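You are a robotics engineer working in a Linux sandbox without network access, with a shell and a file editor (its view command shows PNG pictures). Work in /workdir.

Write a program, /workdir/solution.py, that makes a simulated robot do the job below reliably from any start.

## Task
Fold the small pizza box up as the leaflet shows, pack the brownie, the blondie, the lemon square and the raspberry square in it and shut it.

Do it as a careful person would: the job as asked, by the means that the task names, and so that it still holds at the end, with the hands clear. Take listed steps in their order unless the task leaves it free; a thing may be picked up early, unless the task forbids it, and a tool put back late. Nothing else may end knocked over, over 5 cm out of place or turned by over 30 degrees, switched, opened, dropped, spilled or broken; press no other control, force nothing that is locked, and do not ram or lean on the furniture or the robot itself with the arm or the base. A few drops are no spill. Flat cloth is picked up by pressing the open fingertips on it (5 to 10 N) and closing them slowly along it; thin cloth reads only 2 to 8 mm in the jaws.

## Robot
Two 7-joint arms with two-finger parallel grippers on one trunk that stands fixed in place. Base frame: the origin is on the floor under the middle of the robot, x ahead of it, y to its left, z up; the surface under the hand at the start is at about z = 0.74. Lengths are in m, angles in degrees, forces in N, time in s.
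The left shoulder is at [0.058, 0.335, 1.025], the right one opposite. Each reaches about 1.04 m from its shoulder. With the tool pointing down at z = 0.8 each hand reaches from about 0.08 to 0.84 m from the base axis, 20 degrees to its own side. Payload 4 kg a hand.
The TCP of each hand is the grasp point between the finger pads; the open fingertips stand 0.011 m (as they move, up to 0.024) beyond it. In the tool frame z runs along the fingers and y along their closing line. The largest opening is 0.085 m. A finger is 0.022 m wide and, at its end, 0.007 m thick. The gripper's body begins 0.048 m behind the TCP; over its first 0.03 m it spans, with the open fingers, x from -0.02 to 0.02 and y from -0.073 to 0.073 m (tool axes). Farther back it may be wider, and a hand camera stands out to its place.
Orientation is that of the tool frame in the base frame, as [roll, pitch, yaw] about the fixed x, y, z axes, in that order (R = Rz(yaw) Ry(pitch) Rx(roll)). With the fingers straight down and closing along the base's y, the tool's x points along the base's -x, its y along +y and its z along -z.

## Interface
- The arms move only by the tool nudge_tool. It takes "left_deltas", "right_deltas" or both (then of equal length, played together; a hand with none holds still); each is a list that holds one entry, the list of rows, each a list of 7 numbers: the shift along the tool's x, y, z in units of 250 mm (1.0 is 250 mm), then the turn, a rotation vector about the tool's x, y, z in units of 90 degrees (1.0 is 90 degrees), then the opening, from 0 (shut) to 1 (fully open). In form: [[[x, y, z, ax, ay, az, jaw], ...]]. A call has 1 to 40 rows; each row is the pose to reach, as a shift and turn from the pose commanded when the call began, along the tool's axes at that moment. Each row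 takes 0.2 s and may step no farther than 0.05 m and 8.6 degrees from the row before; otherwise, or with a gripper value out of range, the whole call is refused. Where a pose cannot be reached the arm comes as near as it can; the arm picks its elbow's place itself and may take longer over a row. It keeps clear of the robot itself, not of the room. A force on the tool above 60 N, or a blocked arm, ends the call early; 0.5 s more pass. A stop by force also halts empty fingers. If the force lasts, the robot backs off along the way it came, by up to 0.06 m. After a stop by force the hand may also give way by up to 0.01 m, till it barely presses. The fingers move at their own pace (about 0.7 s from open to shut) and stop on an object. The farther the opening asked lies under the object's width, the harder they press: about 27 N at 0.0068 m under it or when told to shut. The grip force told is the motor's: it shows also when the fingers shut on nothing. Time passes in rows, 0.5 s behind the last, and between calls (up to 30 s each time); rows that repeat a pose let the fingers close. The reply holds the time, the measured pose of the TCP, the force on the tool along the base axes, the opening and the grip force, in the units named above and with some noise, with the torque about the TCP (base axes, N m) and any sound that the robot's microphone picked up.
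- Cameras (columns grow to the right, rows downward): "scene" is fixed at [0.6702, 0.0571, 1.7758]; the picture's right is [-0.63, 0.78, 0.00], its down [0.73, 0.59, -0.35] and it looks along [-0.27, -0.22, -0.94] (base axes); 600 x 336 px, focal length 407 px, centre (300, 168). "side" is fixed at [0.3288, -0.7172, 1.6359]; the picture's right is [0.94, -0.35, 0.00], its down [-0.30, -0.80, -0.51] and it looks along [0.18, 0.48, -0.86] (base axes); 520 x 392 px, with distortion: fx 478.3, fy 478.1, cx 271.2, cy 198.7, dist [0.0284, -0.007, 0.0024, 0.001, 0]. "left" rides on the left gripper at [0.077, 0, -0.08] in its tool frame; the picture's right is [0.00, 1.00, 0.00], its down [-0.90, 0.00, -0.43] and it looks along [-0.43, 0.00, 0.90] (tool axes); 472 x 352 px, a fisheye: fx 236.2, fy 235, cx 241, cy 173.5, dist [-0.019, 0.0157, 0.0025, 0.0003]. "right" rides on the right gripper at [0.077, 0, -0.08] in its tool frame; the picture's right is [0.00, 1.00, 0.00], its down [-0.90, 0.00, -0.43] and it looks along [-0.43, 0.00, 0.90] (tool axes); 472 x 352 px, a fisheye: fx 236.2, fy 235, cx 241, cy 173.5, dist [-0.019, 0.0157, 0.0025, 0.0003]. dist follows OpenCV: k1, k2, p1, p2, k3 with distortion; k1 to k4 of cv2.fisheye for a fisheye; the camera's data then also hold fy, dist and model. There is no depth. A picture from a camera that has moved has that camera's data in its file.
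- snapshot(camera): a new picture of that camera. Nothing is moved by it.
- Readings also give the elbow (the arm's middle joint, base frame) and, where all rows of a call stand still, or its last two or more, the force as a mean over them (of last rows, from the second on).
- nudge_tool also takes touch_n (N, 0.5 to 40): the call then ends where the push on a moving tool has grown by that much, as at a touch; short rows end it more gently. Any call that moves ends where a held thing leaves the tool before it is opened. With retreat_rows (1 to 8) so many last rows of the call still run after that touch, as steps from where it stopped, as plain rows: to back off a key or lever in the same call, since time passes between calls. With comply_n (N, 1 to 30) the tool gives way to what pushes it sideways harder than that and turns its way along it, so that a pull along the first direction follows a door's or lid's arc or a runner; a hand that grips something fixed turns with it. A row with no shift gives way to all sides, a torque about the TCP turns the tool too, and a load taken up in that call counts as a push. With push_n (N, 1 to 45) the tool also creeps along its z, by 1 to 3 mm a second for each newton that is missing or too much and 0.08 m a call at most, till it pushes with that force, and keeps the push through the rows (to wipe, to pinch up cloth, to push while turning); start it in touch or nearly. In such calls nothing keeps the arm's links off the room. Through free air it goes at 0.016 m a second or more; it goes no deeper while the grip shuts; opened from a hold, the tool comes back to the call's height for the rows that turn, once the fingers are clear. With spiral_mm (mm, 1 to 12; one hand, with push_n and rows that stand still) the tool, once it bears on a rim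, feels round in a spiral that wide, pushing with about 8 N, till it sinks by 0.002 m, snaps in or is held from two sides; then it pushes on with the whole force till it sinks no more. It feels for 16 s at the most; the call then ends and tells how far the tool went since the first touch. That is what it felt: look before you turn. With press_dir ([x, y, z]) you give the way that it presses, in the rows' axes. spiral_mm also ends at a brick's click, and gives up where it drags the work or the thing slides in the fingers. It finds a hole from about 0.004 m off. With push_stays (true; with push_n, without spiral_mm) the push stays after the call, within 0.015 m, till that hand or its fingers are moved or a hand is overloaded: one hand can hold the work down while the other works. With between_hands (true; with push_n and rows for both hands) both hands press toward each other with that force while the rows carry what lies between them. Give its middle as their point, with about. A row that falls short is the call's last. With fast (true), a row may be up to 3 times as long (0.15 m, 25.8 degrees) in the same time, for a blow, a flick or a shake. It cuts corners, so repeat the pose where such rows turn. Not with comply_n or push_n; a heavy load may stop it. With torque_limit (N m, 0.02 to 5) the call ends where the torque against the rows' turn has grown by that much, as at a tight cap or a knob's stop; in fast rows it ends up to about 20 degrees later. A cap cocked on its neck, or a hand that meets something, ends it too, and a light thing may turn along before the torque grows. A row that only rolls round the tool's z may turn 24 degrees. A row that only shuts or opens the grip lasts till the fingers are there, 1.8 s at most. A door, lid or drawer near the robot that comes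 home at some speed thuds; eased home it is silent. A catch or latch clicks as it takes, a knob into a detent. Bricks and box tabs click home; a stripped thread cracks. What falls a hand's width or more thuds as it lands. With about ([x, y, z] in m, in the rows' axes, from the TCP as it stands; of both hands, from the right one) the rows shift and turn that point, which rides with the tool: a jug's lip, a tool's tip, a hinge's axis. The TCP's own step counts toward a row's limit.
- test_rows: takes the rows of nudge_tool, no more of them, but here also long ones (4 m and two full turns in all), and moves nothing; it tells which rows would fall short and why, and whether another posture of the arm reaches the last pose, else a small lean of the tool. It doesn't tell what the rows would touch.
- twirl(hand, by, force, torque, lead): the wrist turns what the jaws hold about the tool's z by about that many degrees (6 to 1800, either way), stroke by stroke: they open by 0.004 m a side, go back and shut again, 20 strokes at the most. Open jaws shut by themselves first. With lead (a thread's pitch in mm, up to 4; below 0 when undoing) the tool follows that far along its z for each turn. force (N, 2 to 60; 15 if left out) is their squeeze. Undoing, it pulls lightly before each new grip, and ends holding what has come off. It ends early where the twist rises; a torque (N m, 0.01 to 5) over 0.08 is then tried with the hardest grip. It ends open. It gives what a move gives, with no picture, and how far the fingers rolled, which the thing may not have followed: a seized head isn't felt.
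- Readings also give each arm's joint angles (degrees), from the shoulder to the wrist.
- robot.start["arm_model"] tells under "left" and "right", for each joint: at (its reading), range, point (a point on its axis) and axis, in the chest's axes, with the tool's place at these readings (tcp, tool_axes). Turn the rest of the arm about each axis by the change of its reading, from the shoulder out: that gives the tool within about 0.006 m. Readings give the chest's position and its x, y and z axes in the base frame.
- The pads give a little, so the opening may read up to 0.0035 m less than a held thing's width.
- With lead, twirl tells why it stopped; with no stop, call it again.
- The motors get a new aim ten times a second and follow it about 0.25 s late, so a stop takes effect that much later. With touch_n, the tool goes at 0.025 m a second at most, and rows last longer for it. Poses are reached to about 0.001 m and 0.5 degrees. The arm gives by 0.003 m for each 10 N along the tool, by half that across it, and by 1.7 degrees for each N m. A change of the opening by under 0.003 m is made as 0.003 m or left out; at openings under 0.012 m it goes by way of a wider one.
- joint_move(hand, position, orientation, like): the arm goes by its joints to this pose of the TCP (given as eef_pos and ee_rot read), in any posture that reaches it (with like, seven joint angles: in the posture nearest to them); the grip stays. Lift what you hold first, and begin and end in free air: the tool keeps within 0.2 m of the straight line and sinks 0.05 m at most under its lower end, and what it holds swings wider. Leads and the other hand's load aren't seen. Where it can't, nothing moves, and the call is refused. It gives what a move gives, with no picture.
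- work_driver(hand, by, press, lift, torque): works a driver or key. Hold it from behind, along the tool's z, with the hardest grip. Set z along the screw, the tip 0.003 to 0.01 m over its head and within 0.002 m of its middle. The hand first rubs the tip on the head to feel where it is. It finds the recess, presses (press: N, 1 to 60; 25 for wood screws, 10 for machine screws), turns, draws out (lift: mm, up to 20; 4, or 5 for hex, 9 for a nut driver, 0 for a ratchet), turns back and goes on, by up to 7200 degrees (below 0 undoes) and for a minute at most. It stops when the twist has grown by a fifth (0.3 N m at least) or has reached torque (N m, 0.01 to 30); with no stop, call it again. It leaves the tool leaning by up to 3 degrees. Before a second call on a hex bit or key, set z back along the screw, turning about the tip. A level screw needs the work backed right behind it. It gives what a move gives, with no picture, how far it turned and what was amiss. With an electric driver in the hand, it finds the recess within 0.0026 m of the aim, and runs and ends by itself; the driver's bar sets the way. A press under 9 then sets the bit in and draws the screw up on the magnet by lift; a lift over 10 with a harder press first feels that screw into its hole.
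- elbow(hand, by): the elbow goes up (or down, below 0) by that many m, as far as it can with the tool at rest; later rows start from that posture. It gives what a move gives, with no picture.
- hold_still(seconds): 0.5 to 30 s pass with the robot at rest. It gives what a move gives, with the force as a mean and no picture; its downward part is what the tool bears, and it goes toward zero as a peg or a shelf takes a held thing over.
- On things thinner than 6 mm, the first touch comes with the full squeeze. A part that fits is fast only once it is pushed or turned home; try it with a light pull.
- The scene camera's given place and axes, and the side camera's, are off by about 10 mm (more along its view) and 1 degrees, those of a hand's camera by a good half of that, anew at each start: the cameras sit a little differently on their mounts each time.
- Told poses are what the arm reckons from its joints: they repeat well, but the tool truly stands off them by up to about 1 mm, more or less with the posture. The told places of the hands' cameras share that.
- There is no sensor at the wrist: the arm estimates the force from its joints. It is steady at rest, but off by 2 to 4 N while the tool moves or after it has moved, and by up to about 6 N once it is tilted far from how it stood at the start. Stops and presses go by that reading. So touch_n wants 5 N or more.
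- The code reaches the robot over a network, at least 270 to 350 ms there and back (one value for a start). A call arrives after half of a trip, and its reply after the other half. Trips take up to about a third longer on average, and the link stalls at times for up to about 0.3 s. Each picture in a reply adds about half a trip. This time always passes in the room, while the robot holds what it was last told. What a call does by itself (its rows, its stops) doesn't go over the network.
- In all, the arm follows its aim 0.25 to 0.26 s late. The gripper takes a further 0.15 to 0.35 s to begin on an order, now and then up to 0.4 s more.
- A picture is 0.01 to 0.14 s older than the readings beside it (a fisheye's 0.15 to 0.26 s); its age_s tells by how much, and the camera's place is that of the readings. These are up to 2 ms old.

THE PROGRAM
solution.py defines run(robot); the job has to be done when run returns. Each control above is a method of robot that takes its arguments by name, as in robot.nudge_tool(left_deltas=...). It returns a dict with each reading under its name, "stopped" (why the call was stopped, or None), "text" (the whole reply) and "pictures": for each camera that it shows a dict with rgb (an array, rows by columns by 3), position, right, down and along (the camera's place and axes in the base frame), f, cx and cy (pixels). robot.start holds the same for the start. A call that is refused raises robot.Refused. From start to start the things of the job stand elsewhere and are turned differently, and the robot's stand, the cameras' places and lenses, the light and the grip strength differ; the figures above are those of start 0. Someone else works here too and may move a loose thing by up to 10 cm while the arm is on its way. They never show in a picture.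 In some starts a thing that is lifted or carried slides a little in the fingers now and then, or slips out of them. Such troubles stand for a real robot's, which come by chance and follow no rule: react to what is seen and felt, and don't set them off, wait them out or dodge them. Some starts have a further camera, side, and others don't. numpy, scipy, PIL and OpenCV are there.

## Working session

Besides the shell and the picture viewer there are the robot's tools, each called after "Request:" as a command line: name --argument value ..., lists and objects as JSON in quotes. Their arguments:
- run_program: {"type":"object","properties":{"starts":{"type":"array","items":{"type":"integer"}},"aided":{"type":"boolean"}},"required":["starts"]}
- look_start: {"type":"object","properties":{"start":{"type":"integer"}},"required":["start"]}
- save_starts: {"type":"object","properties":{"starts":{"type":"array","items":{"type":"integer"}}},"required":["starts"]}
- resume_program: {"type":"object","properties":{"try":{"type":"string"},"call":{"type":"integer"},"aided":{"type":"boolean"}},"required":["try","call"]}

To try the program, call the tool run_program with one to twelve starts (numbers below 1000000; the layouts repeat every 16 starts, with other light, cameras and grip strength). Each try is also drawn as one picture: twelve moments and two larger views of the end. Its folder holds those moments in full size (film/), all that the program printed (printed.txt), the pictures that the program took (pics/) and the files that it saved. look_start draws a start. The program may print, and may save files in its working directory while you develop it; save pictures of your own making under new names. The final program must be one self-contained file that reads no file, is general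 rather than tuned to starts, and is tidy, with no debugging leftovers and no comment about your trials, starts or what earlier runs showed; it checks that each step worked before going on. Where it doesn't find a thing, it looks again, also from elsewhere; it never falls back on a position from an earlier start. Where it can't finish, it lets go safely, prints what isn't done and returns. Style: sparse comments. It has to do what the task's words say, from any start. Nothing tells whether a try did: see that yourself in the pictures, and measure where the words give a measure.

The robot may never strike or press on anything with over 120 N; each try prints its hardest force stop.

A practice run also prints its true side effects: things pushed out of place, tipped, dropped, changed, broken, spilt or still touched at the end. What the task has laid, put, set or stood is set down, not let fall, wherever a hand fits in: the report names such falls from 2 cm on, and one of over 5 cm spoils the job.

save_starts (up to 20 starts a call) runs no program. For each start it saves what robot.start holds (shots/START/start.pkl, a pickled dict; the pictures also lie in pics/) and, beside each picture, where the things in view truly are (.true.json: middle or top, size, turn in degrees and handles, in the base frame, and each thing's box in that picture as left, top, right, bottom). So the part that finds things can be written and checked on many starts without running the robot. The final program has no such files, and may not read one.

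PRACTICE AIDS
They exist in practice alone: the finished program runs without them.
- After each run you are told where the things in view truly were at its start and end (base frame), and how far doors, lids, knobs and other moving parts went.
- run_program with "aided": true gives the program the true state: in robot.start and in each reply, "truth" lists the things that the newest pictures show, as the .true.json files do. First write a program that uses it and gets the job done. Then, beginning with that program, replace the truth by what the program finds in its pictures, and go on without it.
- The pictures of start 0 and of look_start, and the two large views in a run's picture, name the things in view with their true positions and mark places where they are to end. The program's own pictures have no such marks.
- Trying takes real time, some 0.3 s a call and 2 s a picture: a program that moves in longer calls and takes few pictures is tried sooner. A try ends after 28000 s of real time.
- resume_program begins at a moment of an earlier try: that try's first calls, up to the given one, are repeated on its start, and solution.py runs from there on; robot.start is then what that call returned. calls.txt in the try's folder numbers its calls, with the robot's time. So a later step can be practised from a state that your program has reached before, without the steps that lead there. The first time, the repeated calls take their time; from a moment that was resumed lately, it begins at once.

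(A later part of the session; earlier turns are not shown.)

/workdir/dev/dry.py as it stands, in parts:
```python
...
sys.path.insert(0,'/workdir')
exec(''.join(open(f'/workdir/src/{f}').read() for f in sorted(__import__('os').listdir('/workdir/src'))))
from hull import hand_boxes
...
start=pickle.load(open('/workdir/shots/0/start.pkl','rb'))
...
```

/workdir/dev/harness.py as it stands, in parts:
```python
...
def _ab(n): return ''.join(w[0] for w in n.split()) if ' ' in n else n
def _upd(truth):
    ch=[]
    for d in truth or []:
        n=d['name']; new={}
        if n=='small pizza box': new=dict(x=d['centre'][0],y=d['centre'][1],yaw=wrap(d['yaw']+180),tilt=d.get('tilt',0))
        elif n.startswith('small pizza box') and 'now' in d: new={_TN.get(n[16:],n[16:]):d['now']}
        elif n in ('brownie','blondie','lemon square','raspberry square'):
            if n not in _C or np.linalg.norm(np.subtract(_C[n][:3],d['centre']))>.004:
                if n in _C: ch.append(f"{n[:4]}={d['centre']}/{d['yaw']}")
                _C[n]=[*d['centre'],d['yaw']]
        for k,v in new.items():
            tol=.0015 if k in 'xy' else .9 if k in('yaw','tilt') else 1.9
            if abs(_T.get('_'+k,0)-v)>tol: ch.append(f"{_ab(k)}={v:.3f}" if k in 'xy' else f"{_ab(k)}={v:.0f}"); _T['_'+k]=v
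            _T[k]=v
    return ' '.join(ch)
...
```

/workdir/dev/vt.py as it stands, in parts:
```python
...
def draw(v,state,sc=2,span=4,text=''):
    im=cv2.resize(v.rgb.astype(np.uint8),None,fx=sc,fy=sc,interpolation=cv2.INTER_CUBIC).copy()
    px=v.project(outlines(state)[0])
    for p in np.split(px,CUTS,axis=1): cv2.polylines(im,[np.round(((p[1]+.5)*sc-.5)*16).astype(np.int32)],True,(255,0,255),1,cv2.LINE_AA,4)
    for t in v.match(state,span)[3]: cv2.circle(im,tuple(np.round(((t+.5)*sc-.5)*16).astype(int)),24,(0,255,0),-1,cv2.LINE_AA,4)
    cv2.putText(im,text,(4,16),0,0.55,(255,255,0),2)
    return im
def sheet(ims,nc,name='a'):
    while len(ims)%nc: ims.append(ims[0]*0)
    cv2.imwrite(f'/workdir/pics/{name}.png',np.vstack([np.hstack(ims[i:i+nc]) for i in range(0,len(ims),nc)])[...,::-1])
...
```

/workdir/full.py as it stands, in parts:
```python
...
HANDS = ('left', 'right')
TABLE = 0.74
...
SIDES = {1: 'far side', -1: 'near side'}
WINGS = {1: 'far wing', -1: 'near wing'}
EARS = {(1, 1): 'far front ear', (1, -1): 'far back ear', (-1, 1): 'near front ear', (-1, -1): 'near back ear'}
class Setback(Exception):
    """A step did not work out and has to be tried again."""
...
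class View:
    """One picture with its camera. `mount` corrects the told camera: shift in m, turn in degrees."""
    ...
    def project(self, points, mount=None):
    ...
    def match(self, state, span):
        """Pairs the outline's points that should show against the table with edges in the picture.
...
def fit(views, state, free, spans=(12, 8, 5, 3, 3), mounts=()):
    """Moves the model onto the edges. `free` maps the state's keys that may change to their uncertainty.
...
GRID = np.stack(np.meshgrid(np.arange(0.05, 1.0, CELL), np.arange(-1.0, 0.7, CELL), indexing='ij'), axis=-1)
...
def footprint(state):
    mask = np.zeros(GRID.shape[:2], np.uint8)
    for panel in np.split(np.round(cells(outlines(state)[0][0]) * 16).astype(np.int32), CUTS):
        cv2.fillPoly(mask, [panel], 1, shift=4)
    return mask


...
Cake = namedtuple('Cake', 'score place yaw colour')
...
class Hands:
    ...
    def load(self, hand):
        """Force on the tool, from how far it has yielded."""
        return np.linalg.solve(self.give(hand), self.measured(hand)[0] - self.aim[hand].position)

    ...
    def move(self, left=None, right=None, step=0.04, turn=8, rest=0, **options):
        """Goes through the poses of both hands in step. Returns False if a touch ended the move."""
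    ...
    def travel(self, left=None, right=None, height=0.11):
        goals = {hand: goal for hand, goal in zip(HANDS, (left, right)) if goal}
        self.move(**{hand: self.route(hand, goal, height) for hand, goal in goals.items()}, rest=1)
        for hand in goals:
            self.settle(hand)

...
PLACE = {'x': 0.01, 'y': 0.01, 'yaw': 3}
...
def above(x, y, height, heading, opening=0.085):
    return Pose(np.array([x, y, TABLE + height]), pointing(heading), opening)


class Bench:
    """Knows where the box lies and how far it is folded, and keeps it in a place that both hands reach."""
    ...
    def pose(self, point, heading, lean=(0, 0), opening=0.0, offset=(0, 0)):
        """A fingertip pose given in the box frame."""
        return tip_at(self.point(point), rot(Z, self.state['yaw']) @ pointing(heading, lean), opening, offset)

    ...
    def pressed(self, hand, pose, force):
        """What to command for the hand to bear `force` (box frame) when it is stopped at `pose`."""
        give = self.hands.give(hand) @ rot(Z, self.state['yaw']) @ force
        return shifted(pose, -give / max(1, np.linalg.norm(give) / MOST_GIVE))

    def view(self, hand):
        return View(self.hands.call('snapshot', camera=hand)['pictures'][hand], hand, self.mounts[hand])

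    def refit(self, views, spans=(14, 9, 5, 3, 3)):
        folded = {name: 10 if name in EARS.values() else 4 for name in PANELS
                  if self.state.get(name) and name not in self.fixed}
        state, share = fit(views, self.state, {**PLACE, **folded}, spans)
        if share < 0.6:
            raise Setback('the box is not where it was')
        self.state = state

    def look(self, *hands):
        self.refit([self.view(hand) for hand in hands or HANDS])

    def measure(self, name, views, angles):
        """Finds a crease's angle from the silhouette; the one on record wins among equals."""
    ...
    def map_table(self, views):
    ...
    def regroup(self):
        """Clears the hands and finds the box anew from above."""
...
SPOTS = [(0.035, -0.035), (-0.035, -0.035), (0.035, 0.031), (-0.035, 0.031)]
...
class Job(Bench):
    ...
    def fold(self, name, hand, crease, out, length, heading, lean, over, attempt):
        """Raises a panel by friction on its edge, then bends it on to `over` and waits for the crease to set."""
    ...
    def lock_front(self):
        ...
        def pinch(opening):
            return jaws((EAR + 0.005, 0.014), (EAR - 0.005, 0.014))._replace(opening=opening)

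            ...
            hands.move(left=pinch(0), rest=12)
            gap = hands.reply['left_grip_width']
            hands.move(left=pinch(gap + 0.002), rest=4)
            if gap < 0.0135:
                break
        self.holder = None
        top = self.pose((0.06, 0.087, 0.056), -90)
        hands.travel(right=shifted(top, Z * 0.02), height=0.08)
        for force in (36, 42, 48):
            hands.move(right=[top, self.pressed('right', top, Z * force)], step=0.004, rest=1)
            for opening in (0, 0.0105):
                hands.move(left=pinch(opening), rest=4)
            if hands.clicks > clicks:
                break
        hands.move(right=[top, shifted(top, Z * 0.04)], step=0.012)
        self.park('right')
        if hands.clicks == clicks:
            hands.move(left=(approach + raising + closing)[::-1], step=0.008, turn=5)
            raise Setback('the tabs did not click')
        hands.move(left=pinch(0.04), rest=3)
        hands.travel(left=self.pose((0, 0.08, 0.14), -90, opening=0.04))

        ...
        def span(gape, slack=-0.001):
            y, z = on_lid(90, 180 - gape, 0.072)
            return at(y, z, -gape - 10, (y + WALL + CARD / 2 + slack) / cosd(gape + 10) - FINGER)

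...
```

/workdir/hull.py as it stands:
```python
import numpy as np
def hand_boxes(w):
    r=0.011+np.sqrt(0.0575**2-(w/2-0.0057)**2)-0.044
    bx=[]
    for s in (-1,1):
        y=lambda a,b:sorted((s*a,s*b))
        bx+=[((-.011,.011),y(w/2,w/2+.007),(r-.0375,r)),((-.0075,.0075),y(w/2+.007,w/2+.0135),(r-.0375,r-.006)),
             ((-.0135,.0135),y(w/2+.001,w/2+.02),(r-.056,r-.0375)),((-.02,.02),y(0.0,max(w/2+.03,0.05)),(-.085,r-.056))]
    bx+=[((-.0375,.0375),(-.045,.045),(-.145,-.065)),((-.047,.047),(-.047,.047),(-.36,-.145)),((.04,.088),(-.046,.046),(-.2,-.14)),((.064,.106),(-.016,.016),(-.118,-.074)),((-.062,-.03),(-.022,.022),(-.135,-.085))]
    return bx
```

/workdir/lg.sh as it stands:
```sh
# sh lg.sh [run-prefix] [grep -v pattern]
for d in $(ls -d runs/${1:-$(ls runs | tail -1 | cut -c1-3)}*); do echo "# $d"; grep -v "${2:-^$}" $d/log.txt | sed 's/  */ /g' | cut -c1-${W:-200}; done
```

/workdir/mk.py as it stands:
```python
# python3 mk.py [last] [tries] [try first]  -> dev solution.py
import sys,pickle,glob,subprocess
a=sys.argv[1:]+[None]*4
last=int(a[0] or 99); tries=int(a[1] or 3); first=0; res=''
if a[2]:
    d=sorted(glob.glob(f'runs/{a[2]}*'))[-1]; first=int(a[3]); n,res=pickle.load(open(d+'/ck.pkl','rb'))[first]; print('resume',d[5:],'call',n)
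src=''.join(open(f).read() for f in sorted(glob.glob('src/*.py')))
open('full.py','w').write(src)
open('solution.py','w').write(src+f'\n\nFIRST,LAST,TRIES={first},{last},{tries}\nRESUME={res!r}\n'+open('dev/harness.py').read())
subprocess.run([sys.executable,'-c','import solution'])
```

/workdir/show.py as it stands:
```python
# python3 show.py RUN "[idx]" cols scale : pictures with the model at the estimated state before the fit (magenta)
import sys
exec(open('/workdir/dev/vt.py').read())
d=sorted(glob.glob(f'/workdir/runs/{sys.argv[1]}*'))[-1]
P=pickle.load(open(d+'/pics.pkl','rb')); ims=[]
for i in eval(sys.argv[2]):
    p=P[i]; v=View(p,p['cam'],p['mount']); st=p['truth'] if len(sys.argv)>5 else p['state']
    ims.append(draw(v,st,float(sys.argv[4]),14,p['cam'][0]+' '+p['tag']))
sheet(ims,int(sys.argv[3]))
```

```bash
cd /workdir; for s in 1 2 5 8; do echo "# $s"; awk '/=== 2 /,/=== 4 /' runs/046_start$s/log.txt | grep -E "press_edge|fold<" | sed 's/  */ /g; s/\[[0-9]*\] [0-9]*s //; s/press_edge<fold//; s/fold<side//' | awk 'NR%8>=2 && NR%8<=5' | tr '\n' ';'; echo; done; awk '/=== 11 /,/=== 13 /' runs/046_start8/log.txt | sed 's/  */ /g' | cut -c1-150; for s in 1 8; do awk '/=== 8 /,/=== 9 /' runs/046_start$s/log.txt | sed 's/  */ /g; s/\[[0-9]*\] [0-9]*s //; s/<front//' | cut -c1-150; done
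```

```text
# 1
 L[-14,-2,6] R[7,-1,27] ; L[-17,-1,4] R[7,-1,27] ; L[-14,-3,-1] R[8,0,27] x=0.507 ns=25; L[-5,7,18] R[2,-1,27] ns=89; L[-5,-2,26] R[11,0,12] ; L[-5,-2,27] R[16,2,7] ; L[-5,-2,27] R[18,4,2] fs=26; L[3,-2,26] R[7,1,15] fs=81;
# 2
 L[-13,2,5] R[8,1,27] ; L[-16,1,2] R[7,0,26] ; L[-14,-2,0] R[7,0,27] ns=27; L[-6,6,19] R[1,0,26] ns=88; L[-5,-1,26] R[10,0,10] ; L[-5,-1,27] R[13,-1,5] ; L[-6,0,27] R[16,0,2] x=0.364 fs=27; L[1,0,28] R[8,-3,16] fs=79;
# 5
 L[-14,-1,6] R[10,0,28] ; L[-17,0,4] R[10,0,28] ; L[-15,-3,1] R[9,1,28] ns=26; L[-3,6,19] R[2,0,28] ns=90; L[-6,0,26] R[8,0,14] ; L[-6,0,27] R[14,0,8] ; L[-6,-1,26] R[16,0,3] fs=27; L[0,0,27] R[8,0,15] fs=80;
# 8
 L[-13,3,6] R[8,-3,30] ; L[-16,4,4] R[8,-3,30] ; L[-16,0,2] R[7,-2,29] ns=26; L[-4,9,19] R[1,-3,30] ns=90; L[-6,2,26] R[12,-4,9] ; L[-6,2,27] R[14,-3,5] ; L[-7,2,27] R[17,0,2] fs=27; L[-1,3,27] R[7,-4,13] fs=80;
=== 11 flap (attempt 0) call 284 t=741
 fit p90 err 0.1 -0.9 0.0 sh0.97 
[288] 748s press_edge<fold L[-2,4,31] 
[289] 751s press_edge<fold L[-2,10,31] R[-1,-14,8] 
[290] 752s press_edge<fold L[-2,11,31] R[0,-18,5] 
[291] 754s fold<flap L[-2,11,32] R[2,-15,2] flap=29
[292] 756s fold<flap L[-2,4,31] R[-5,-6,21] flap=84
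 fit p92 err 0.7 -0.9 -0.1 sh0.99 
[295] 760s fold<flap L[-2,4,31] R[-2,0,14] flap=104
[296] 770s fold<flap L[-2,4,31] R[-2,0,14] 
[297] 774s fold<flap L[-2,4,31] flap=61
 fit p94 err -0.8 1.0 0.3 sh0.94 flap=56/61
 MEASURE flap 56 true 61
=== 12 back wall (attempt 0) call 300 t=778
[301] 785s travel<park y=-0.160
 fit p96 err -0.9 -2.1 -0.0 sh0.90 flap=56/61
[305] 793s hold<back_wall R[2,-2,30] 
 fit p98 err -0.3 -1.3 -0.2 sh0.78 flap=56/61
[309] 801s back_wall L[-5,16,6] R[1,-7,30] 
[310] 805s back_wall R[2,-2,31] x=0.451 y=-0.252 tilt=91 bw=90 nbe=90
[311] 815s back_wall L[-2,2,6] R[2,-2,30] 
[312] 818s back_wall x=0.455 y=-0.169 tilt=0 bw=26 nbe=88 lid=-2
 fit p100 err 0.6 -1.0 0.1 sh0.90 flap=56/61
 MEASURE back wall 26 true 26
=== 13 cake 1 (attempt 0) call 315 t=822
=== 8 front wall (attempt 0) call 137 t=374
 fit p53 err 1.2 0.7 -0.5 sh0.89 fbe=82/90
press_edge<curl_front R[0,0,27] 
press_edge<curl_front L[0,12,5] R[1,-9,28] 
press_edge<curl_front L[-1,15,2] R[1,-9,28] 
curl_front L[-1,9,10] R[1,-9,27] iw=53 wt=8
curl_front R[0,0,27] iw=27 wt=1
curl_front R[0,0,26] iw=50 wt=12 fw=90
curl_front L[-2,-1,7] R[0,0,27] iw=118
curl_front R[0,0,27] iw=122
curl_front R[0,0,27] iw=72 wt=2 fw=51
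square_sides R[-2,0,27] x=0.499 fs=92
square_sides R[1,0,27] x=0.503 yaw=4 ns=92
 fit p55 err 1.1 2.3 0.0 sh0.95 wt=19/2 iw=60/72 fbe=84/90
lock_front R[1,0,26] 
lock_front L[0,12,-1] R[1,0,27] gl=0.0853/2.6 fw=90
lock_front R[1,-5,27] gl=0.0525/1.0 y=-0.165
lock_front R[1,-5,26] gl=0.0445/1.0 wt=5 iw=102
lock_front R[-1,1,5] gl=0.0403/0.7 iw=117 wt=7 fw=88
 !! stopped in row 4 (left hand): the held thing left the tool; the commanded pose is now the measured one
lock_front R[1,-5,30] gl=0.0403/1.0 
lock_front R[1,-5,31] gl=0.0328/1.2 iw=133
lock_front R[-2,2,5] gl=0.0247/2.1 iw=137 fw=90 wt=17
 !! stopped in row 4 (left hand): the held thing left the tool; the commanded pose is now the measured one
lock_front R[-1,-5,31] gl=0.0172/5.8 iw=131 wt=36
lock_front L[1,-6,2] R[-2,-4,31] gl=0.0133/23.0 y=-0.162 iw=126 wt=48
lock_front L[-2,-6,2] R[-2,-3,30] gl=0.0091/35.8 iw=122 wt=57
lock_front R[-2,-3,30] gl=0.0112/1.1 wt=55
travel<lock_front gl=0.0120/2.3 y=-0.160 yaw=3
lock_front R[0,0,35] gl=0.0112/0.7 iw=108 wt=70
lock_front R[0,0,35] gl=0.0091/31.9 yaw=4 iw=110
lock_front R[0,0,35] 
lock_front R[1,1,41] gl=0.0104/0.7 
lock_front R[1,1,41] gl=0.0091/27.7 
lock_front R[1,1,41] gl=0.0104/0.8 iw=107 wt=72
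lock_front R[-1,0,45] gl=0.0104/1.0 
lock_front R[0,-1,43] gl=0.0096/38.6 iw=93 wt=88
 !! heard: click, click
lock_front R[0,-2,42] gl=0.0104/0.4 iw=89 wt=91
lock_front gl=0.0104/0.6 
travel<park gl=0.0104/0.4 
lock_front 
 fit p56 err 1.6 -0.4 -0.4 sh1.00 fbe=84/90
 MEASURE front wall 90 true 90
=== 9 far wing (attempt 0) call 186 t=526
=== 8 front wall (attempt 0) call 130 t=354
 fit p49 err -0.1 -1.0 -0.1 sh0.87 
press_edge<curl_front R[1,-3,27] 
press_edge<curl_front L[1,17,9] R[1,-11,27] 
press_edge<curl_front L[0,18,5] R[1,-12,27] 
curl_front L[2,10,10] R[1,-11,27] iw=54 wt=8
curl_front R[2,-1,26] iw=27 wt=1
curl_front R[2,-2,26] iw=51 wt=12 fw=90
curl_front R[2,-2,26] iw=121
curl_front R[1,-1,26] iw=123
curl_front R[1,-2,27] iw=73 wt=1 fw=43
square_sides R[1,-2,27] fs=92
square_sides R[3,-2,26] x=0.456 yaw=-3 ns=92
 fit p51 err -0.4 -1.1 0.1 sh0.98 wt=17/1 iw=61/73
lock_front R[3,-2,26] 
lock_front L[-1,12,-4] R[3,-3,26] gl=0.0852/4.7 fw=90
lock_front R[2,-9,27] gl=0.0528/1.8 y=-0.163 nfe=93 ffe=93
lock_front R[1,-9,26] gl=0.0440/2.0 wt=5 iw=101
lock_front L[0,4,5] R[1,-9,27] gl=0.0404/1.4 iw=114
lock_front L[0,4,5] R[1,-9,27] gl=0.0316/2.2 iw=132 wt=8 nfe=91 ffe=91
lock_front L[0,4,7] R[1,-9,27] gl=0.0252/5.9 iw=141
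lock_front L[0,3,10] R[1,-9,27] gl=0.0192/11.0 wt=26 iw=134
lock_front L[1,1,9] R[1,-9,27] gl=0.0132/20.7 wt=44 iw=128
lock_front L[-2,2,9] R[1,-9,27] gl=0.0092/31.5 iw=122 wt=58
lock_front R[1,-8,27] gl=0.0116/1.5 wt=53
travel<lock_front gl=0.0120/2.5 
lock_front R[0,-4,34] gl=0.0112/1.7 wt=70 iw=107
lock_front R[-1,-4,35] gl=0.0092/43.4 iw=110
lock_front R[-1,-4,35] gl=0.0104/0.7 
lock_front R[0,-2,39] gl=0.0104/1.1 
lock_front R[0,-2,39] gl=0.0092/32.5 
lock_front R[0,-2,39] gl=0.0104/0.5 
lock_front R[1,-5,46] gl=0.0104/1.0 
lock_front R[0,-5,46] gl=0.0092/32.3 
lock_front R[1,-5,43] gl=0.0104/0.4 wt=91 iw=89
 !! heard: click, click
lock_front gl=0.0104/0.6 
travel<park gl=0.0104/0.3 
lock_front 
 fit p52 err -1.0 -0.8 0.2 sh1.00 
 MEASURE front wall 90 true 90
=== 9 far wing (attempt 0) call 178 t=502
```

```bash
cd /workdir; grep -n "MEASURE near back" -B2 runs/046_start5/log.txt | head -4 | cut -c1-120; awk '/=== 15 /,0' runs/046_start8/log.txt | sed 's/  */ /g' | cut -c1-130 | head -24; python3 - <<'E'
import pickle
P=pickle.load(open('runs/046_start8/pics.pkl','rb')); print([p['tag'] for p in P[100:120]])
E
```

```text
65-[108] 272s ear L[1,-1,26]  nbe=88
66-   fit p43 err 0.0 0.7 -0.7 sh1.00 nbe=31/88
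67:   MEASURE near back ear 31 true 88
--
=== 15 cake 3 (attempt 0) call 353 t=904
 fit p111 err -1.5 -0.9 0.1 sh0.75 flap=56/61
[361] 924s pick<pack 
[362] 927s pick<pack 
[363] 929s pick<pack 
[364] 931s pick<pack gl=0.0512/0.7 
[365] 933s pick<pack gl=0.0484/1.4 
[366] 939s carry<pack gl=0.0484/1.7 lemo=[0.489, -0.139, 0.821]/-3.0
[368] 945s carry<pack gl=0.0484/1.4 lemo=[0.483, 0.321, 0.797]/-24.0
[369] 946s set_down<pack gl=0.0484/1.7 lemo=[0.483, 0.321, 0.774]/-24.0
[370] 947s set_down<pack gl=0.0484/2.1 lemo=[0.484, 0.321, 0.762]/-24.0
[371] 949s set_down<pack 
 SETBACK the box is not where it was
[372] 951s withdraw<regroup 
[374] 959s travel<park gl=0.0000/26.8 
[379] 970s travel<park gr=0.0000/34.8 
 fit p116 err 0.7 -0.6 0.1 sh0.99 
=== 15 cake 3 (attempt 1) call 379 t=970
 fit p117 err -1.5 -0.7 0.2 sh0.75 
[387] 992s pick<pack 
[388] 995s pick<pack 
[389] 997s pick<pack 
[390] 999s pick<pack gl=0.0512/0.8 
[391] 1001s pick<pack gl=0.0524/2.1 
['100 back_wall<back_wall', '101 look_in_box<pack', '102 cakes_near<loose_cakes', '103 cakes_near<pick', '104 pack<pack', '105 look_in_box<pack', '106 look_in_box<pack', '107 cakes_near<loose_cakes', '108 cakes_near<pick', '109 pack<pack', '110 look_in_box<pack', '111 look_in_box<pack', '112 cakes_near<loose_cakes', '113 cakes_near<pick', '114 pack<pack', '115 regroup<regroup', '116 regroup<regroup', '117 look_in_box<pack', '118 cakes_near<loose_cakes', '119 cakes_near<pick']
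```

```bash
cd /workdir; python3 show.py 046_start8 "[111,114]" 2 1.3; cp pics/a.png pics/b.png; python3 show.py 046_start5 "[42,43]" 2 1.3 truth; python3 -c "
import cv2,numpy as np
cv2.imwrite('pics/a.png',np.vstack([cv2.imread('pics/b.png'),cv2.imread('pics/a.png')]))"
```

```text
(no output)
```

View /workdir/pics/a.png

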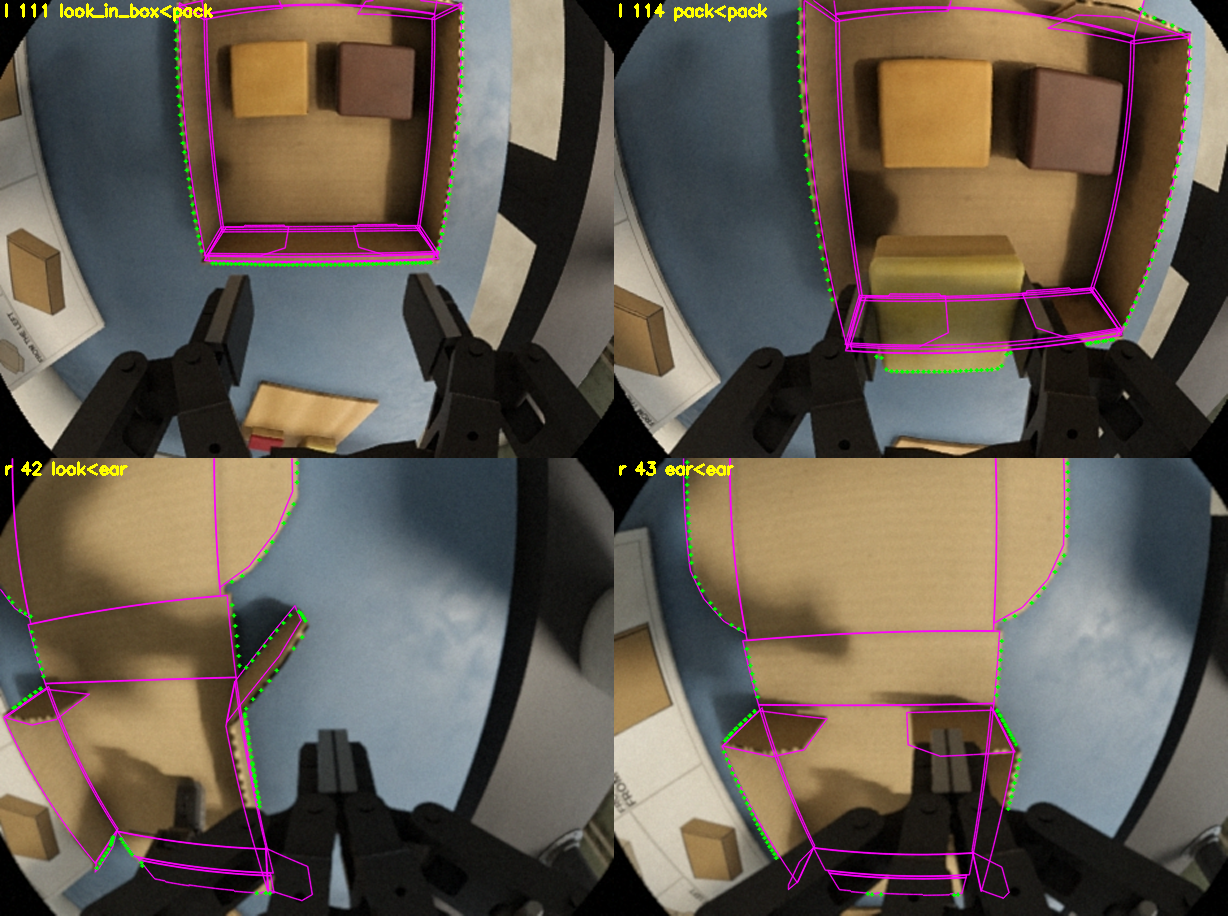

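```bash
cd /workdir; cat > t.py <<'E'
exec(open('/workdir/dev/vt.py').read())
P=pickle.load(open('runs/046_start8/pics.pkl','rb'))
ims=[]
for i in (111,114,98,97):
    p=P[i]; v=View(p,p['cam'],p['mount'])
    im=v.rgb.copy(); im[v.table]=im[v.table]*.5+(0,0,128); im[v.card]=im[v.card]*.5+(128,64,0); v.rgb=im
    ims.append(draw(v,p['truth'],1.3,3,f'{i} cold {v.cold:.2f} warm {v.warm:.2f}'))
    m=v.match(p['truth'],3); print(i,len(m[0]),m[4])
sheet(ims,2)
E
python3 t.py
```

```text
111 111 0
114 66 22
98 45 12
97 80 0
```

View /workdir/pics/a.png

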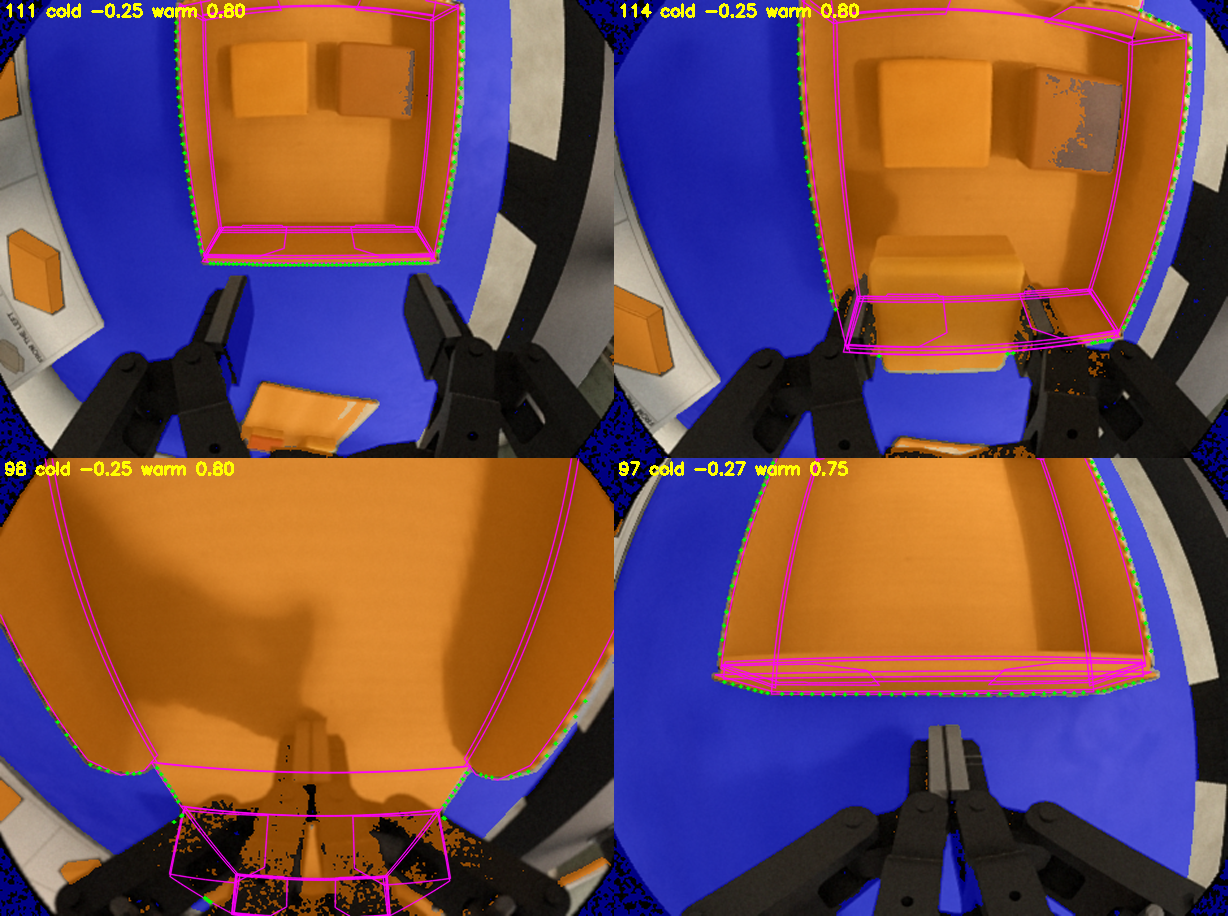

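```bash
cd /workdir; cat > ed.py <<'E'
def sub(f,old,new,n=1):
    f='/workdir/src/'+{'a':'a_model','b':'b_view','c':'c_hands','d':'d_work','e':'e_job'}[f]+'.py'
    s=open(f).read(); assert s.count(old)==n,(s.count(old),old); open(f,'w').write(s.replace(old,new))
E
python3 - <<'E'
from ed import sub
sub('b','''        self.warmth = np.log(smooth[..., 0] / smooth[..., 2])
        lit = self.warmth[smooth.max(axis=2) > 50]
        cold, warm = np.percentile(lit, [6, 94])
        self.cold, self.warm = np.clip(cold, -0.7, -0.25), np.clip(warm, 0.35, 0.8)
        self.level = (self.warmth - self.cold) / (self.warm - self.cold)
        self.table = self.level < 0.27
        self.card = self.level > 0.73
''','''        warmth, lit = np.log(smooth[..., 0] / smooth[..., 2]), smooth.max(axis=2) > 50
        cold, warm = np.clip(np.percentile(warmth[lit], [6, 94]), (-0.7, 0.35), (-0.25, 0.8))
        self.level = (warmth - cold) / (warm - cold)
        self.level[~lit] = np.minimum(self.level[~lit], 0.72)
        self.table = self.level < 0.27
        self.card = self.level > 0.73
''')
sub('b','''    def silhouette(self, pixels):''','''    def hide(self, points):
        """Leaves out the part of the picture that these points span."""
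        cv2.fillConvexPoly(self.level, cv2.convexHull(np.round(self.project(points)).astype(np.int32)), np.nan)

    def silhouette(self, pixels):''')
sub('b','(np.abs(rest) < 2).sum()','(np.abs(rest) < 3).sum()')
sub('e','''        if fit([self.view('left')], self.state, {'x': 0.002, 'y': 0.002}, (5, 5))[1] < 0.6:
''','''        view = self.view('left')
        view.hide(self.hands.aim['left'].position + list(product((-0.04, 0.04), (-0.034, 0.034), (-0.034, 0.01))))
        if fit([view], self.state, {'x': 0.002, 'y': 0.002}, (6, 6))[1] < 0.6:
''')
sub('e','''        if self.measure(EARS[s, t], [self.view(hand)], range(-60, 121, 5)) < 60:''','''        if self.measure(EARS[s, t], [self.view(hand)], [*range(-60, 11, 5), 90]) < 45:''')
sub('e','''    def fold(self, name, hand, crease, out, length, heading, lean, over, attempt):
        """Raises a panel by friction on its edge, then bends it on to `over` and waits for the crease to set."""
        hands, out, grip = self.hands, np.r_[out, 0.0], 18 + 3 * attempt
''','''    def fold(self, name, hand, crease, out, length, heading, lean, over, grip):
        """Raises a panel by friction on its edge, then bends it on to `over` and waits for the crease to set."""
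        hands, out = self.hands, np.r_[out, 0.0]
''')
sub('e','(0, 0), 174, attempt)','(0, 0), 174, 20 + 3 * attempt)')
sub('e','(0, -18), 168, attempt)','(0, -18), 168, 25 + 2 * attempt)')
sub('e','(0, 0), 112, attempt)','(0, 0), 112, 20 + 3 * attempt)')
sub('e','''        self.state[name] = 85
        self.look()
''','''        self.state[name] = 85
        if self.measure(name, [self.view(hand) for hand in HANDS], range(0, 106, 5)) < 55:
            raise Setback(f'the {name} fell back')
''')
sub('d','''    def regroup(self):
        """Clears the hands and finds the box anew from above."""''','''    def regroup(self, step):
        """Clears the hands and finds the box anew from above, with the panel that was being folded."""''')
sub('d','''        self.refit(views, (16, 12, 8, 5, 3, 3))
''','''        self.state = fit(views, self.state, PLACE, (16, 12, 8, 5, 3))[0]
        if step in (*SIDES.values(), *WINGS.values(), 'flap'):
            self.measure(step, views, range(0, 106, 3))
        self.refit(views)
''')
sub('e','job.regroup()','job.regroup(name)')
sub('d','''        cost = 0.002 * blocked + np.abs(GRID - (0.45, -0.16)) @ (1, 0.7)
''','''        reach = np.linalg.norm(GRID - self.hands.arms['left'].points[1, :2], axis=2)
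        cost = 0.002 * blocked + np.abs(GRID[..., 0] - 0.45) + 1.5 * np.abs(reach - 0.635)
''')
E
python3 - <<'E'
import pickle
s=pickle.load(open('/workdir/shots/0/start.pkl','rb')); print(s['arm_model']['left']['point'][:3], s['chest position'])
E
cat dev/dry.py | head -80
```

```text
[[0.06, 0.33, -0.1284], [0.0576, 0.3348, 0.0], [0.1263, 0.3761, 0.1946]] [0.0001, 0.0, 1.0246]
import sys,pickle,itertools,inspect
sys.path.insert(0,'/workdir')
exec(''.join(open(f'/workdir/src/{f}').read() for f in sorted(__import__('os').listdir('/workdir/src'))))
from hull import hand_boxes
np.set_printoptions(suppress=True, precision=3, linewidth=200)
start=pickle.load(open('/workdir/shots/0/start.pkl','rb'))
def cloud(w):
    P=[]
    for b in hand_boxes(w):
        g=[np.linspace(lo,hi,max(2,int((hi-lo)/.012)+1)) for lo,hi in b]; P.append(np.array(list(itertools.product(*g))))
    return np.vstack(P)
def gap(a,b):
    P=cloud(a.opening)@a.turn.T+a.position; Q=(P-b.position)@b.turn
    return min(np.linalg.norm(np.maximum(np.maximum(np.array(bx)[:,0]-Q,Q-np.array(bx)[:,1]),0),axis=1).min() for bx in hand_boxes(b.opening))
class Fake:
    class Refused(Exception): pass
    def __init__(s):
        s.start=start; s.p={h:Pose(np.array(start[h+'_eef_pos']),Rotation.from_euler('xyz',start[h+'_ee_rot'],degrees=True).as_matrix(),.085) for h in HANDS}
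        s.arms={h:Arm(start,h) for h in HANDS}; s.t=0; s.worst={}; s.n=0
    def reply(s):
        s.n+=1
        r={'text':'heard: click','stopped':None,'time':s.t,'pictures':{}}
        for h in HANDS:
            r[h+'_eef_pos']=s.p[h].position; r[h+'_ee_rot']=Rotation.from_matrix(s.p[h].turn).as_euler('xyz',degrees=True); r[h+'_joint angles']=[0,30,-25,90,0,60,0]; r[h+'_gripper_force']=2; r[h+'_grip_width']=s.p[h].opening
        return r
    def note(s,kind,val,info):
        st=[f.function for f in inspect.stack() if f.function not in ('note','nudge_tool','call','move','go','work','check','<module>','run','<lambda>')]
        ln=[f.lineno for f in inspect.stack() if f.function==st[0]][0]
        k=(CUR[0],kind,'<'.join(st[:2]),ln)
        if k not in s.worst or val<s.worst[k][0]: s.worst[k]=(val,info)
    def check(s,hs):
        if np.linalg.norm(s.p['left'].position-s.p['right'].position)<.4:
            g=gap(s.p['left'],s.p['right'])
            if g<.015: s.note('gap',round(g,3),'')
        for h in hs:
            p=s.p[h]; w=p.position-p.turn[:,2]*.31; sh=np.array([.058,.335*(1 if h=='left' else -1),1.025]); d=np.linalg.norm(w-sh)
            if d>.72: s.note('far '+h,round(.735-d,3),p.position)
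            if d<.27: s.note('close '+h,round(d-.243,3),p.position)
            hd=np.degrees(np.arctan2(p.turn[1,0],p.turn[0,0])); az=np.degrees(np.arctan2(*(w-sh)[1::-1])); q=wrap(hd-az)
            if abs(q)>165: s.note('j7 '+h,round(175-abs(q)),(round(hd),round(az)))
            if p.position[2]<TABLE+.06:
                low=(cloud(p.opening)@p.turn.T+p.position)[:,2]; 
                body=low[cloud(p.opening)[:,2]<-.02].min()-low.min()
                if body<.01: s.note('body '+h,round(body,3),'')
    def nudge_tool(s,left_deltas=None,right_deltas=None,**o):
        base=dict(s.p); D={h:d[0] for h,d in zip(HANDS,(left_deltas,right_deltas)) if d}
        n={len(d) for d in D.values()}; assert len(n)==1 and 1<=max(n)<=40,n
        for i in range(max(n)):
            for h,d in D.items():
                r=np.array(d[i]); b=base[h]; q=Pose(b.position+b.turn@r[:3]*.25,b.turn@rot(r[3:6],90),r[6]*.085)
                if np.linalg.norm(q.position-s.p[h].position)>.05 or Rotation.from_matrix(q.turn.T@s.p[h].turn).magnitude()>np.radians(8.6): s.note('ROW',0,h)
                s.p[h]=q
            s.check(D); s.t+=.2
        s.t+=1.2
        return s.reply()
    def joint_move(s,hand,position,orientation,like):
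        s.p[hand]=Pose(np.array(position),Rotation.from_euler('xyz',orientation,degrees=True).as_matrix(),s.p[hand].opening); s.t+=4; return s.reply()
    def hold_still(s,seconds): s.t+=seconds; return s.reply()
CUR=['']
gx,gy=map(float,sys.argv[1:3]); sx,sy,syaw=map(float,sys.argv[3:6])
Bench.view=lambda s,h:None
Bench.refit=lambda s,*a,**k:None
Bench.measure=lambda s,n,*a,**k:s.state[n]
def _survey(s):
    s.hands.ready(); s.state=dict(x=sx,y=sy,yaw=syaw); s.goal=np.array([gx,gy,0]); s.table=np.ones(GRID.shape[:2],np.uint8); s.clearance=s.table*1.0
Bench.survey=_survey
Hands.load=lambda s,h: np.array([20.,20,30])*np.sign(J.point((0,0,0))*0+ (s.aim[h].position-J.point((0,-.226 if 'wing' in CUR[0] else 0,0))))*[1,1,0]+[0,0,30]
def find_cakes(v,m,reach,top):
    if reach<.12: return [Cake(1,J.point((*sp,.03)),0,0) for sp in SPOTS]
    return [Cake(1,np.array([x,y,top]),10,0) for x in (.4,.49) for y in (.12,.21)]
Job.press_edge=lambda s,hand,edge,push: s.work(hand,[edge],[-push])
R=Fake(); J=Job(R)
for name,step in J.steps():
    CUR[0]=name; t=R.t
    step(0); print(name,round(R.t-t),end='; ')
J.withdraw(); print('\ntotal',R.t,R.n)
for k,v in R.worst.items(): print(k,*v)
```

```bash
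cd /workdir; python3 - <<'E'
s=open('dev/dry.py').read()
a=s.index('def find_cakes'); b=s.index('Job.press_edge')
s=s[:a]+'''NP=[0]
def _lib(s):
    s.hands.travel(left=s.pose((0, 0.05, 0.14), -90, opening=0.06)); NP[0]+=1
    return SPOTS[NP[0]//2:],[]
Job.look_in_box=_lib
Job.cakes_near=lambda s,m,r:[Cake(1,np.array([x,y,TABLE+.034]),10,0) for x in (.4,.49) for y in (.12,.21)]
class _V:
    def hide(s,p): pass
Bench.view=lambda s,h:_V()
fit=lambda v,s,*a,**k:(s,1)
'''+s[b:]
s=s.replace("step(0); print(name,round(R.t-t),end='; ')","step(0)").replace("for k,v in R.worst.items(): print(k,*v)","for k,v in R.worst.items():\n    if k[1] not in('gap',) or len(sys.argv)>6: print(*k[:3],*v)")
open('dev/dry.py','w').write(s)
E
for g in ".37 -.22" ".45 -.17" ".51 -.12" ".51 -.2"; do (python3 dev/dry.py $g .42 -.2 10 > /tmp/d_${g// /_}.txt 2>&1 &) ; done; cat > t.py <<'E'
exec(open('/workdir/full.py').read()); exec(open('/workdir/dev/vt.py').read()); exec(open('/workdir/src/d_work.py').read())
class R: start=pickle.load(open('/workdir/shots/0/start.pkl','rb'))
ims=[]
for d in ('046_start1','046_start2','046_start5','046_start8'):
    P=pickle.load(open(f'runs/{d}/pics.pkl','rb')); b=Bench(R)
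    b.state=P[8]['state']; b.state={k:P[7]['truth'][k] for k in PLACE}
    vs=[View(p,p['cam'],P[9 if P[9]['cam']==p['cam'] else 8]['mount']) for p in P[:8]]
    b.map_table(vs); print(d,b.goal)
    im=np.dstack([b.table*80,np.minimum(b.clearance*8000,200)*b.table,footprint(dict(x=b.goal[0],y=b.goal[1],yaw=0))*250]).astype(np.uint8)
    ims.append(cv2.resize(im[:170,50:290][::-1,::-1],None,fx=2,fy=2,interpolation=0))
sheet(ims,2)
E
python3 t.py; sleep 45; tail -n 30 /tmp/d_*.txt
```

```text
046_start1 [ 0.5  -0.14  0.  ]
046_start2 [ 0.37 -0.22  0.  ]
046_start5 [ 0.445 -0.205  0.   ]
046_start8 [ 0.45  -0.165  0.   ]
==> /tmp/d_.37_-.22.txt <==

total 734.800000000017 209
find the box j7 left travel<ready 4 (-180, -9)
find the box j7 right travel<ready 4 (-180, 9)
front wall close left travel<lock_front 0.019 [ 0.35  -0.084  0.862]
front wall close left lock_front<front 0.02 [ 0.35  -0.086  0.84 ]

==> /tmp/d_.45_-.17.txt <==

total 731.6000000000163 209
find the box j7 left travel<ready 4 (-180, -9)
find the box j7 right travel<ready 4 (-180, 9)

==> /tmp/d_.51_-.12.txt <==

total 729.6000000000158 209
find the box j7 left travel<ready 4 (-180, -9)
find the box j7 right travel<ready 4 (-180, 9)

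==> /tmp/d_.51_-.2.txt <==

total 733.4000000000167 209
find the box j7 left travel<ready 4 (-180, -9)
find the box j7 right travel<ready 4 (-180, 9)
far front ear far left travel<ear -0.013 [ 0.648 -0.11   0.834]
far front ear far left ear -0.011 [ 0.648 -0.11   0.823]
front wall far left travel<square_sides -0.024 [ 0.623 -0.15   0.864]
front wall far left square_sides<front -0.018 [ 0.623 -0.15   0.829]
cake 1 far left carry<pack -0.024 [ 0.545 -0.235  0.832]
cake 1 far left set_down<pack -0.021 [ 0.545 -0.235  0.815]
cake 1 far left set_down<pack -0.017 [ 0.545 -0.235  0.779]
cake 1 far left set_down<pack -0.017 [ 0.545 -0.235  0.771]
cake 1 far left travel<_lib -0.031 [ 0.545 -0.235  0.874]
cake 2 far left travel<_lib 0.011 [ 0.475 -0.235  0.874]
```

View /workdir/pics/a.png

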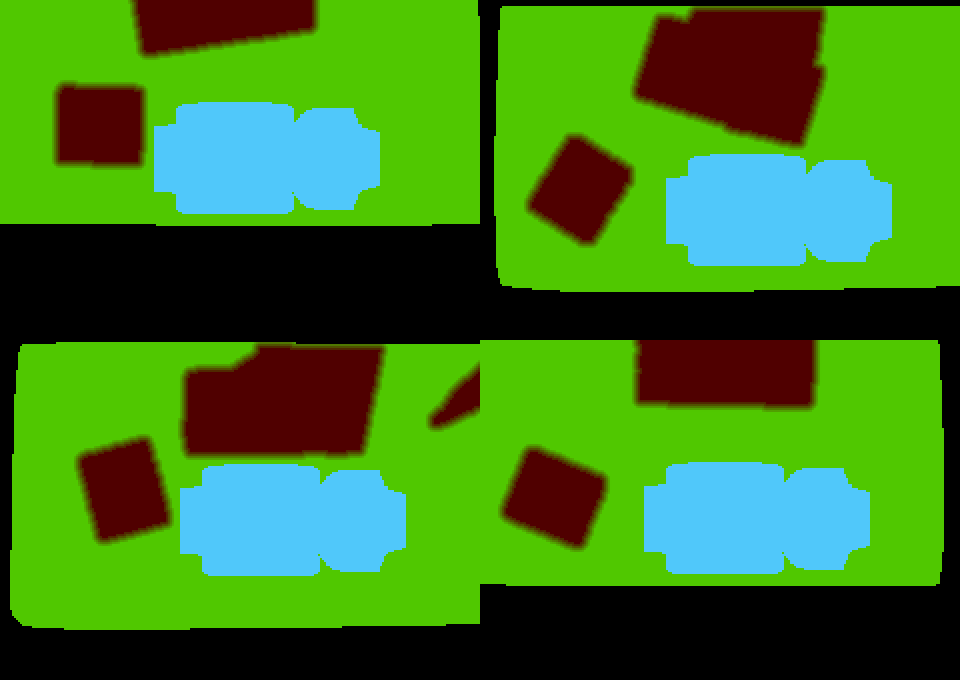

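```bash
cd /workdir; python3 - <<'E'
from ed import sub
sub('e','''        for force in (36, 42, 48):
            hands.move(right=[top, self.pressed('right', top, Z * force)], step=0.004, rest=1)
            for opening in (0, 0.0105):
                hands.move(left=pinch(opening), rest=4)
            if hands.clicks > clicks:
                break
''','''        hands.move(right=top, step=0.004)
        for force, opening in product((28, 36, 44, 50), (0.0100, 0.0096, 0.009, 0.008, 0.0105)):
            hands.move(right=self.pressed('right', top, Z * force), step=0.004)
            hands.move(left=pinch(opening), rest=4)
            if hands.clicks > clicks:
                break
''')
s=open('dev/harness.py').read()
s=s.replace("else .9 if k in('yaw','tilt') else 1.9","else .9 if k in('yaw','tilt') else .45 if k in('wall top','inner wall','front wall') and _T.get('wall top',0)>60 and _T.get('wall top',0)<85 else 1.9").replace('''else f"{_ab(k)}={v:.0f}"); _T['_'+k]=v''','''else f"{_ab(k)}={v:.1f}" if tol==.45 else f"{_ab(k)}={v:.0f}"); _T['_'+k]=v''')
open('dev/harness.py','w').write(s)
E
python3 mk.py 8 1 046_start8 8
```

```text
resume 046_start8 call 130
```

Request:
resume_program --try "046_start8" --call 130 --aided true

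```text
start 8: the program ran to its end; ended at 544 s after 78 calls; force stops 0; side effects: none; picture: runs/047_start8/film.png
truly, at the start (base frame, m): small pizza box middle [0.535, -0.174, 0.741], turned 141.0 degrees; brownie middle [0.445, 0.229, 0.762], turned -19.0 degrees; small pizza box inside top [0.534, -0.176, 0.743], turned 141.0 degrees; blondie middle [0.524, 0.196, 0.762], turned -26.0 degrees; lemon square middle [0.483, 0.322, 0.762], turned -24.0 degrees; raspberry square middle [0.562, 0.289, 0.762], turned -17.0 degrees; small pizza box right side middle [0.447, -0.104, 0.741], turned to 0.0 degrees (shut 90.0, open 0.0); small pizza box back wall middle [0.462, -0.266, 0.741], turned to -0.0 degrees (shut 90.0, open 0.0); small pizza box front wall middle [0.608, -0.083, 0.741], turned to -0.0 degrees (shut 90.0, open 0.0); small pizza box left side middle [0.622, -0.244, 0.741], turned to 0.0 degrees (shut 90.0, open 0.0); small pizza box right back ear middle [0.374, -0.196, 0.741], turned to 0.0 degrees (shut 90.0, open 0.0); small pizza box wall top middle [0.626, -0.06, 0.741], turned to -0.0 degrees (shut 90.0, open 0.0); small pizza box right front ear middle [0.521, -0.013, 0.741], turned to -0.0 degrees (shut 90.0, open 0.0); small pizza box left back ear middle [0.55, -0.335, 0.741], turned to 0.0 degrees (shut 90.0, open 0.0); small pizza box left front ear middle [0.696, -0.152, 0.741], turned to -0.0 degrees (shut 90.0, open 0.0); small pizza box inner wall middle [0.644, -0.038, 0.741], turned to 0.0 degrees (shut 90.0, open 0.0)
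truly, at the end (base frame, m): small pizza box middle [0.458, -0.194, 0.742], turned 178.0 degrees; brownie middle [0.445, 0.229, 0.762], turned -19.0 degrees; small pizza box inside top [0.458, -0.196, 0.743], turned 178.0 degrees; blondie middle [0.524, 0.196, 0.762], turned -26.0 degrees; lemon square middle [0.483, 0.322, 0.762], turned -24.0 degrees; raspberry square middle [0.562, 0.289, 0.762], turned -17.0 degrees; small pizza box wall top middle [0.462, -0.071, 0.785], turned to 40.1 degrees (shut 90.0, open 0.0); small pizza box inner wall middle [0.461, -0.097, 0.792], turned to 80.5 degrees (shut 90.0, open 0.0); small pizza box front wall middle [0.461, -0.087, 0.762], turned to 52.3 degrees (shut 90.0, open 0.0); small pizza box right front ear middle [0.404, -0.104, 0.766], turned to 88.8 degrees (shut 90.0, open 0.0); small pizza box left front ear middle [0.517, -0.107, 0.766], turned to 88.8 degrees (shut 90.0, open 0.0); small pizza box right side middle [0.372, -0.191, 0.767], turned to 91.7 degrees (shut 90.0, open 0.0); small pizza box left side middle [0.544, -0.196, 0.767], turned to 91.7 degrees (shut 90.0, open 0.0); small pizza box lid flap middle [0.448, -0.53, 0.742], turned to 0.0 degrees (shut 90.0, open 0.0); small pizza box right lid wing middle [0.349, -0.424, 0.742], turned to 0.1 degrees (shut 90.0, open 0.0); small pizza box lid middle [0.451, -0.423, 0.741], turned to 0.0 degrees (shut 90.0, open 0.0)
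truly, parts that move: small pizza box right side turns from 90 (shut) to 0 (open) degrees: 0 at the start, 0 to 159.3 on the way, 91.7 at the end; small pizza box back wall turns from 90 (shut) to 0 (open) degrees: -0 at the start, -0.1 to -0 on the way, -0 at the end; small pizza box front wall turns from 90 (shut) to 0 (open) degrees: -0 at the start, -0 to 90.6 on the way, 52.3 at the end; small pizza box left side turns from 90 (shut) to 0 (open) degrees: 0 at the start, 0 to 158.6 on the way, 91.7 at the end; small pizza box right back ear turns from 90 (shut) to 0 (open) degrees: 0 at the start, -73.4 to 148.6 on the way, 87.9 at the end; small pizza box wall top turns from 90 (shut) to 0 (open) degrees: -0 at the start, -0 to 70.3 on the way, 40.1 at the end; small pizza box right front ear turns from 90 (shut) to 0 (open) degrees: -0 at the start, -73.5 to 150.2 on the way, 88.8 at the end; small pizza box left back ear turns from 90 (shut) to 0 (open) degrees: 0 at the start, -71.2 to 150.5 on the way, 88.6 at the end
```

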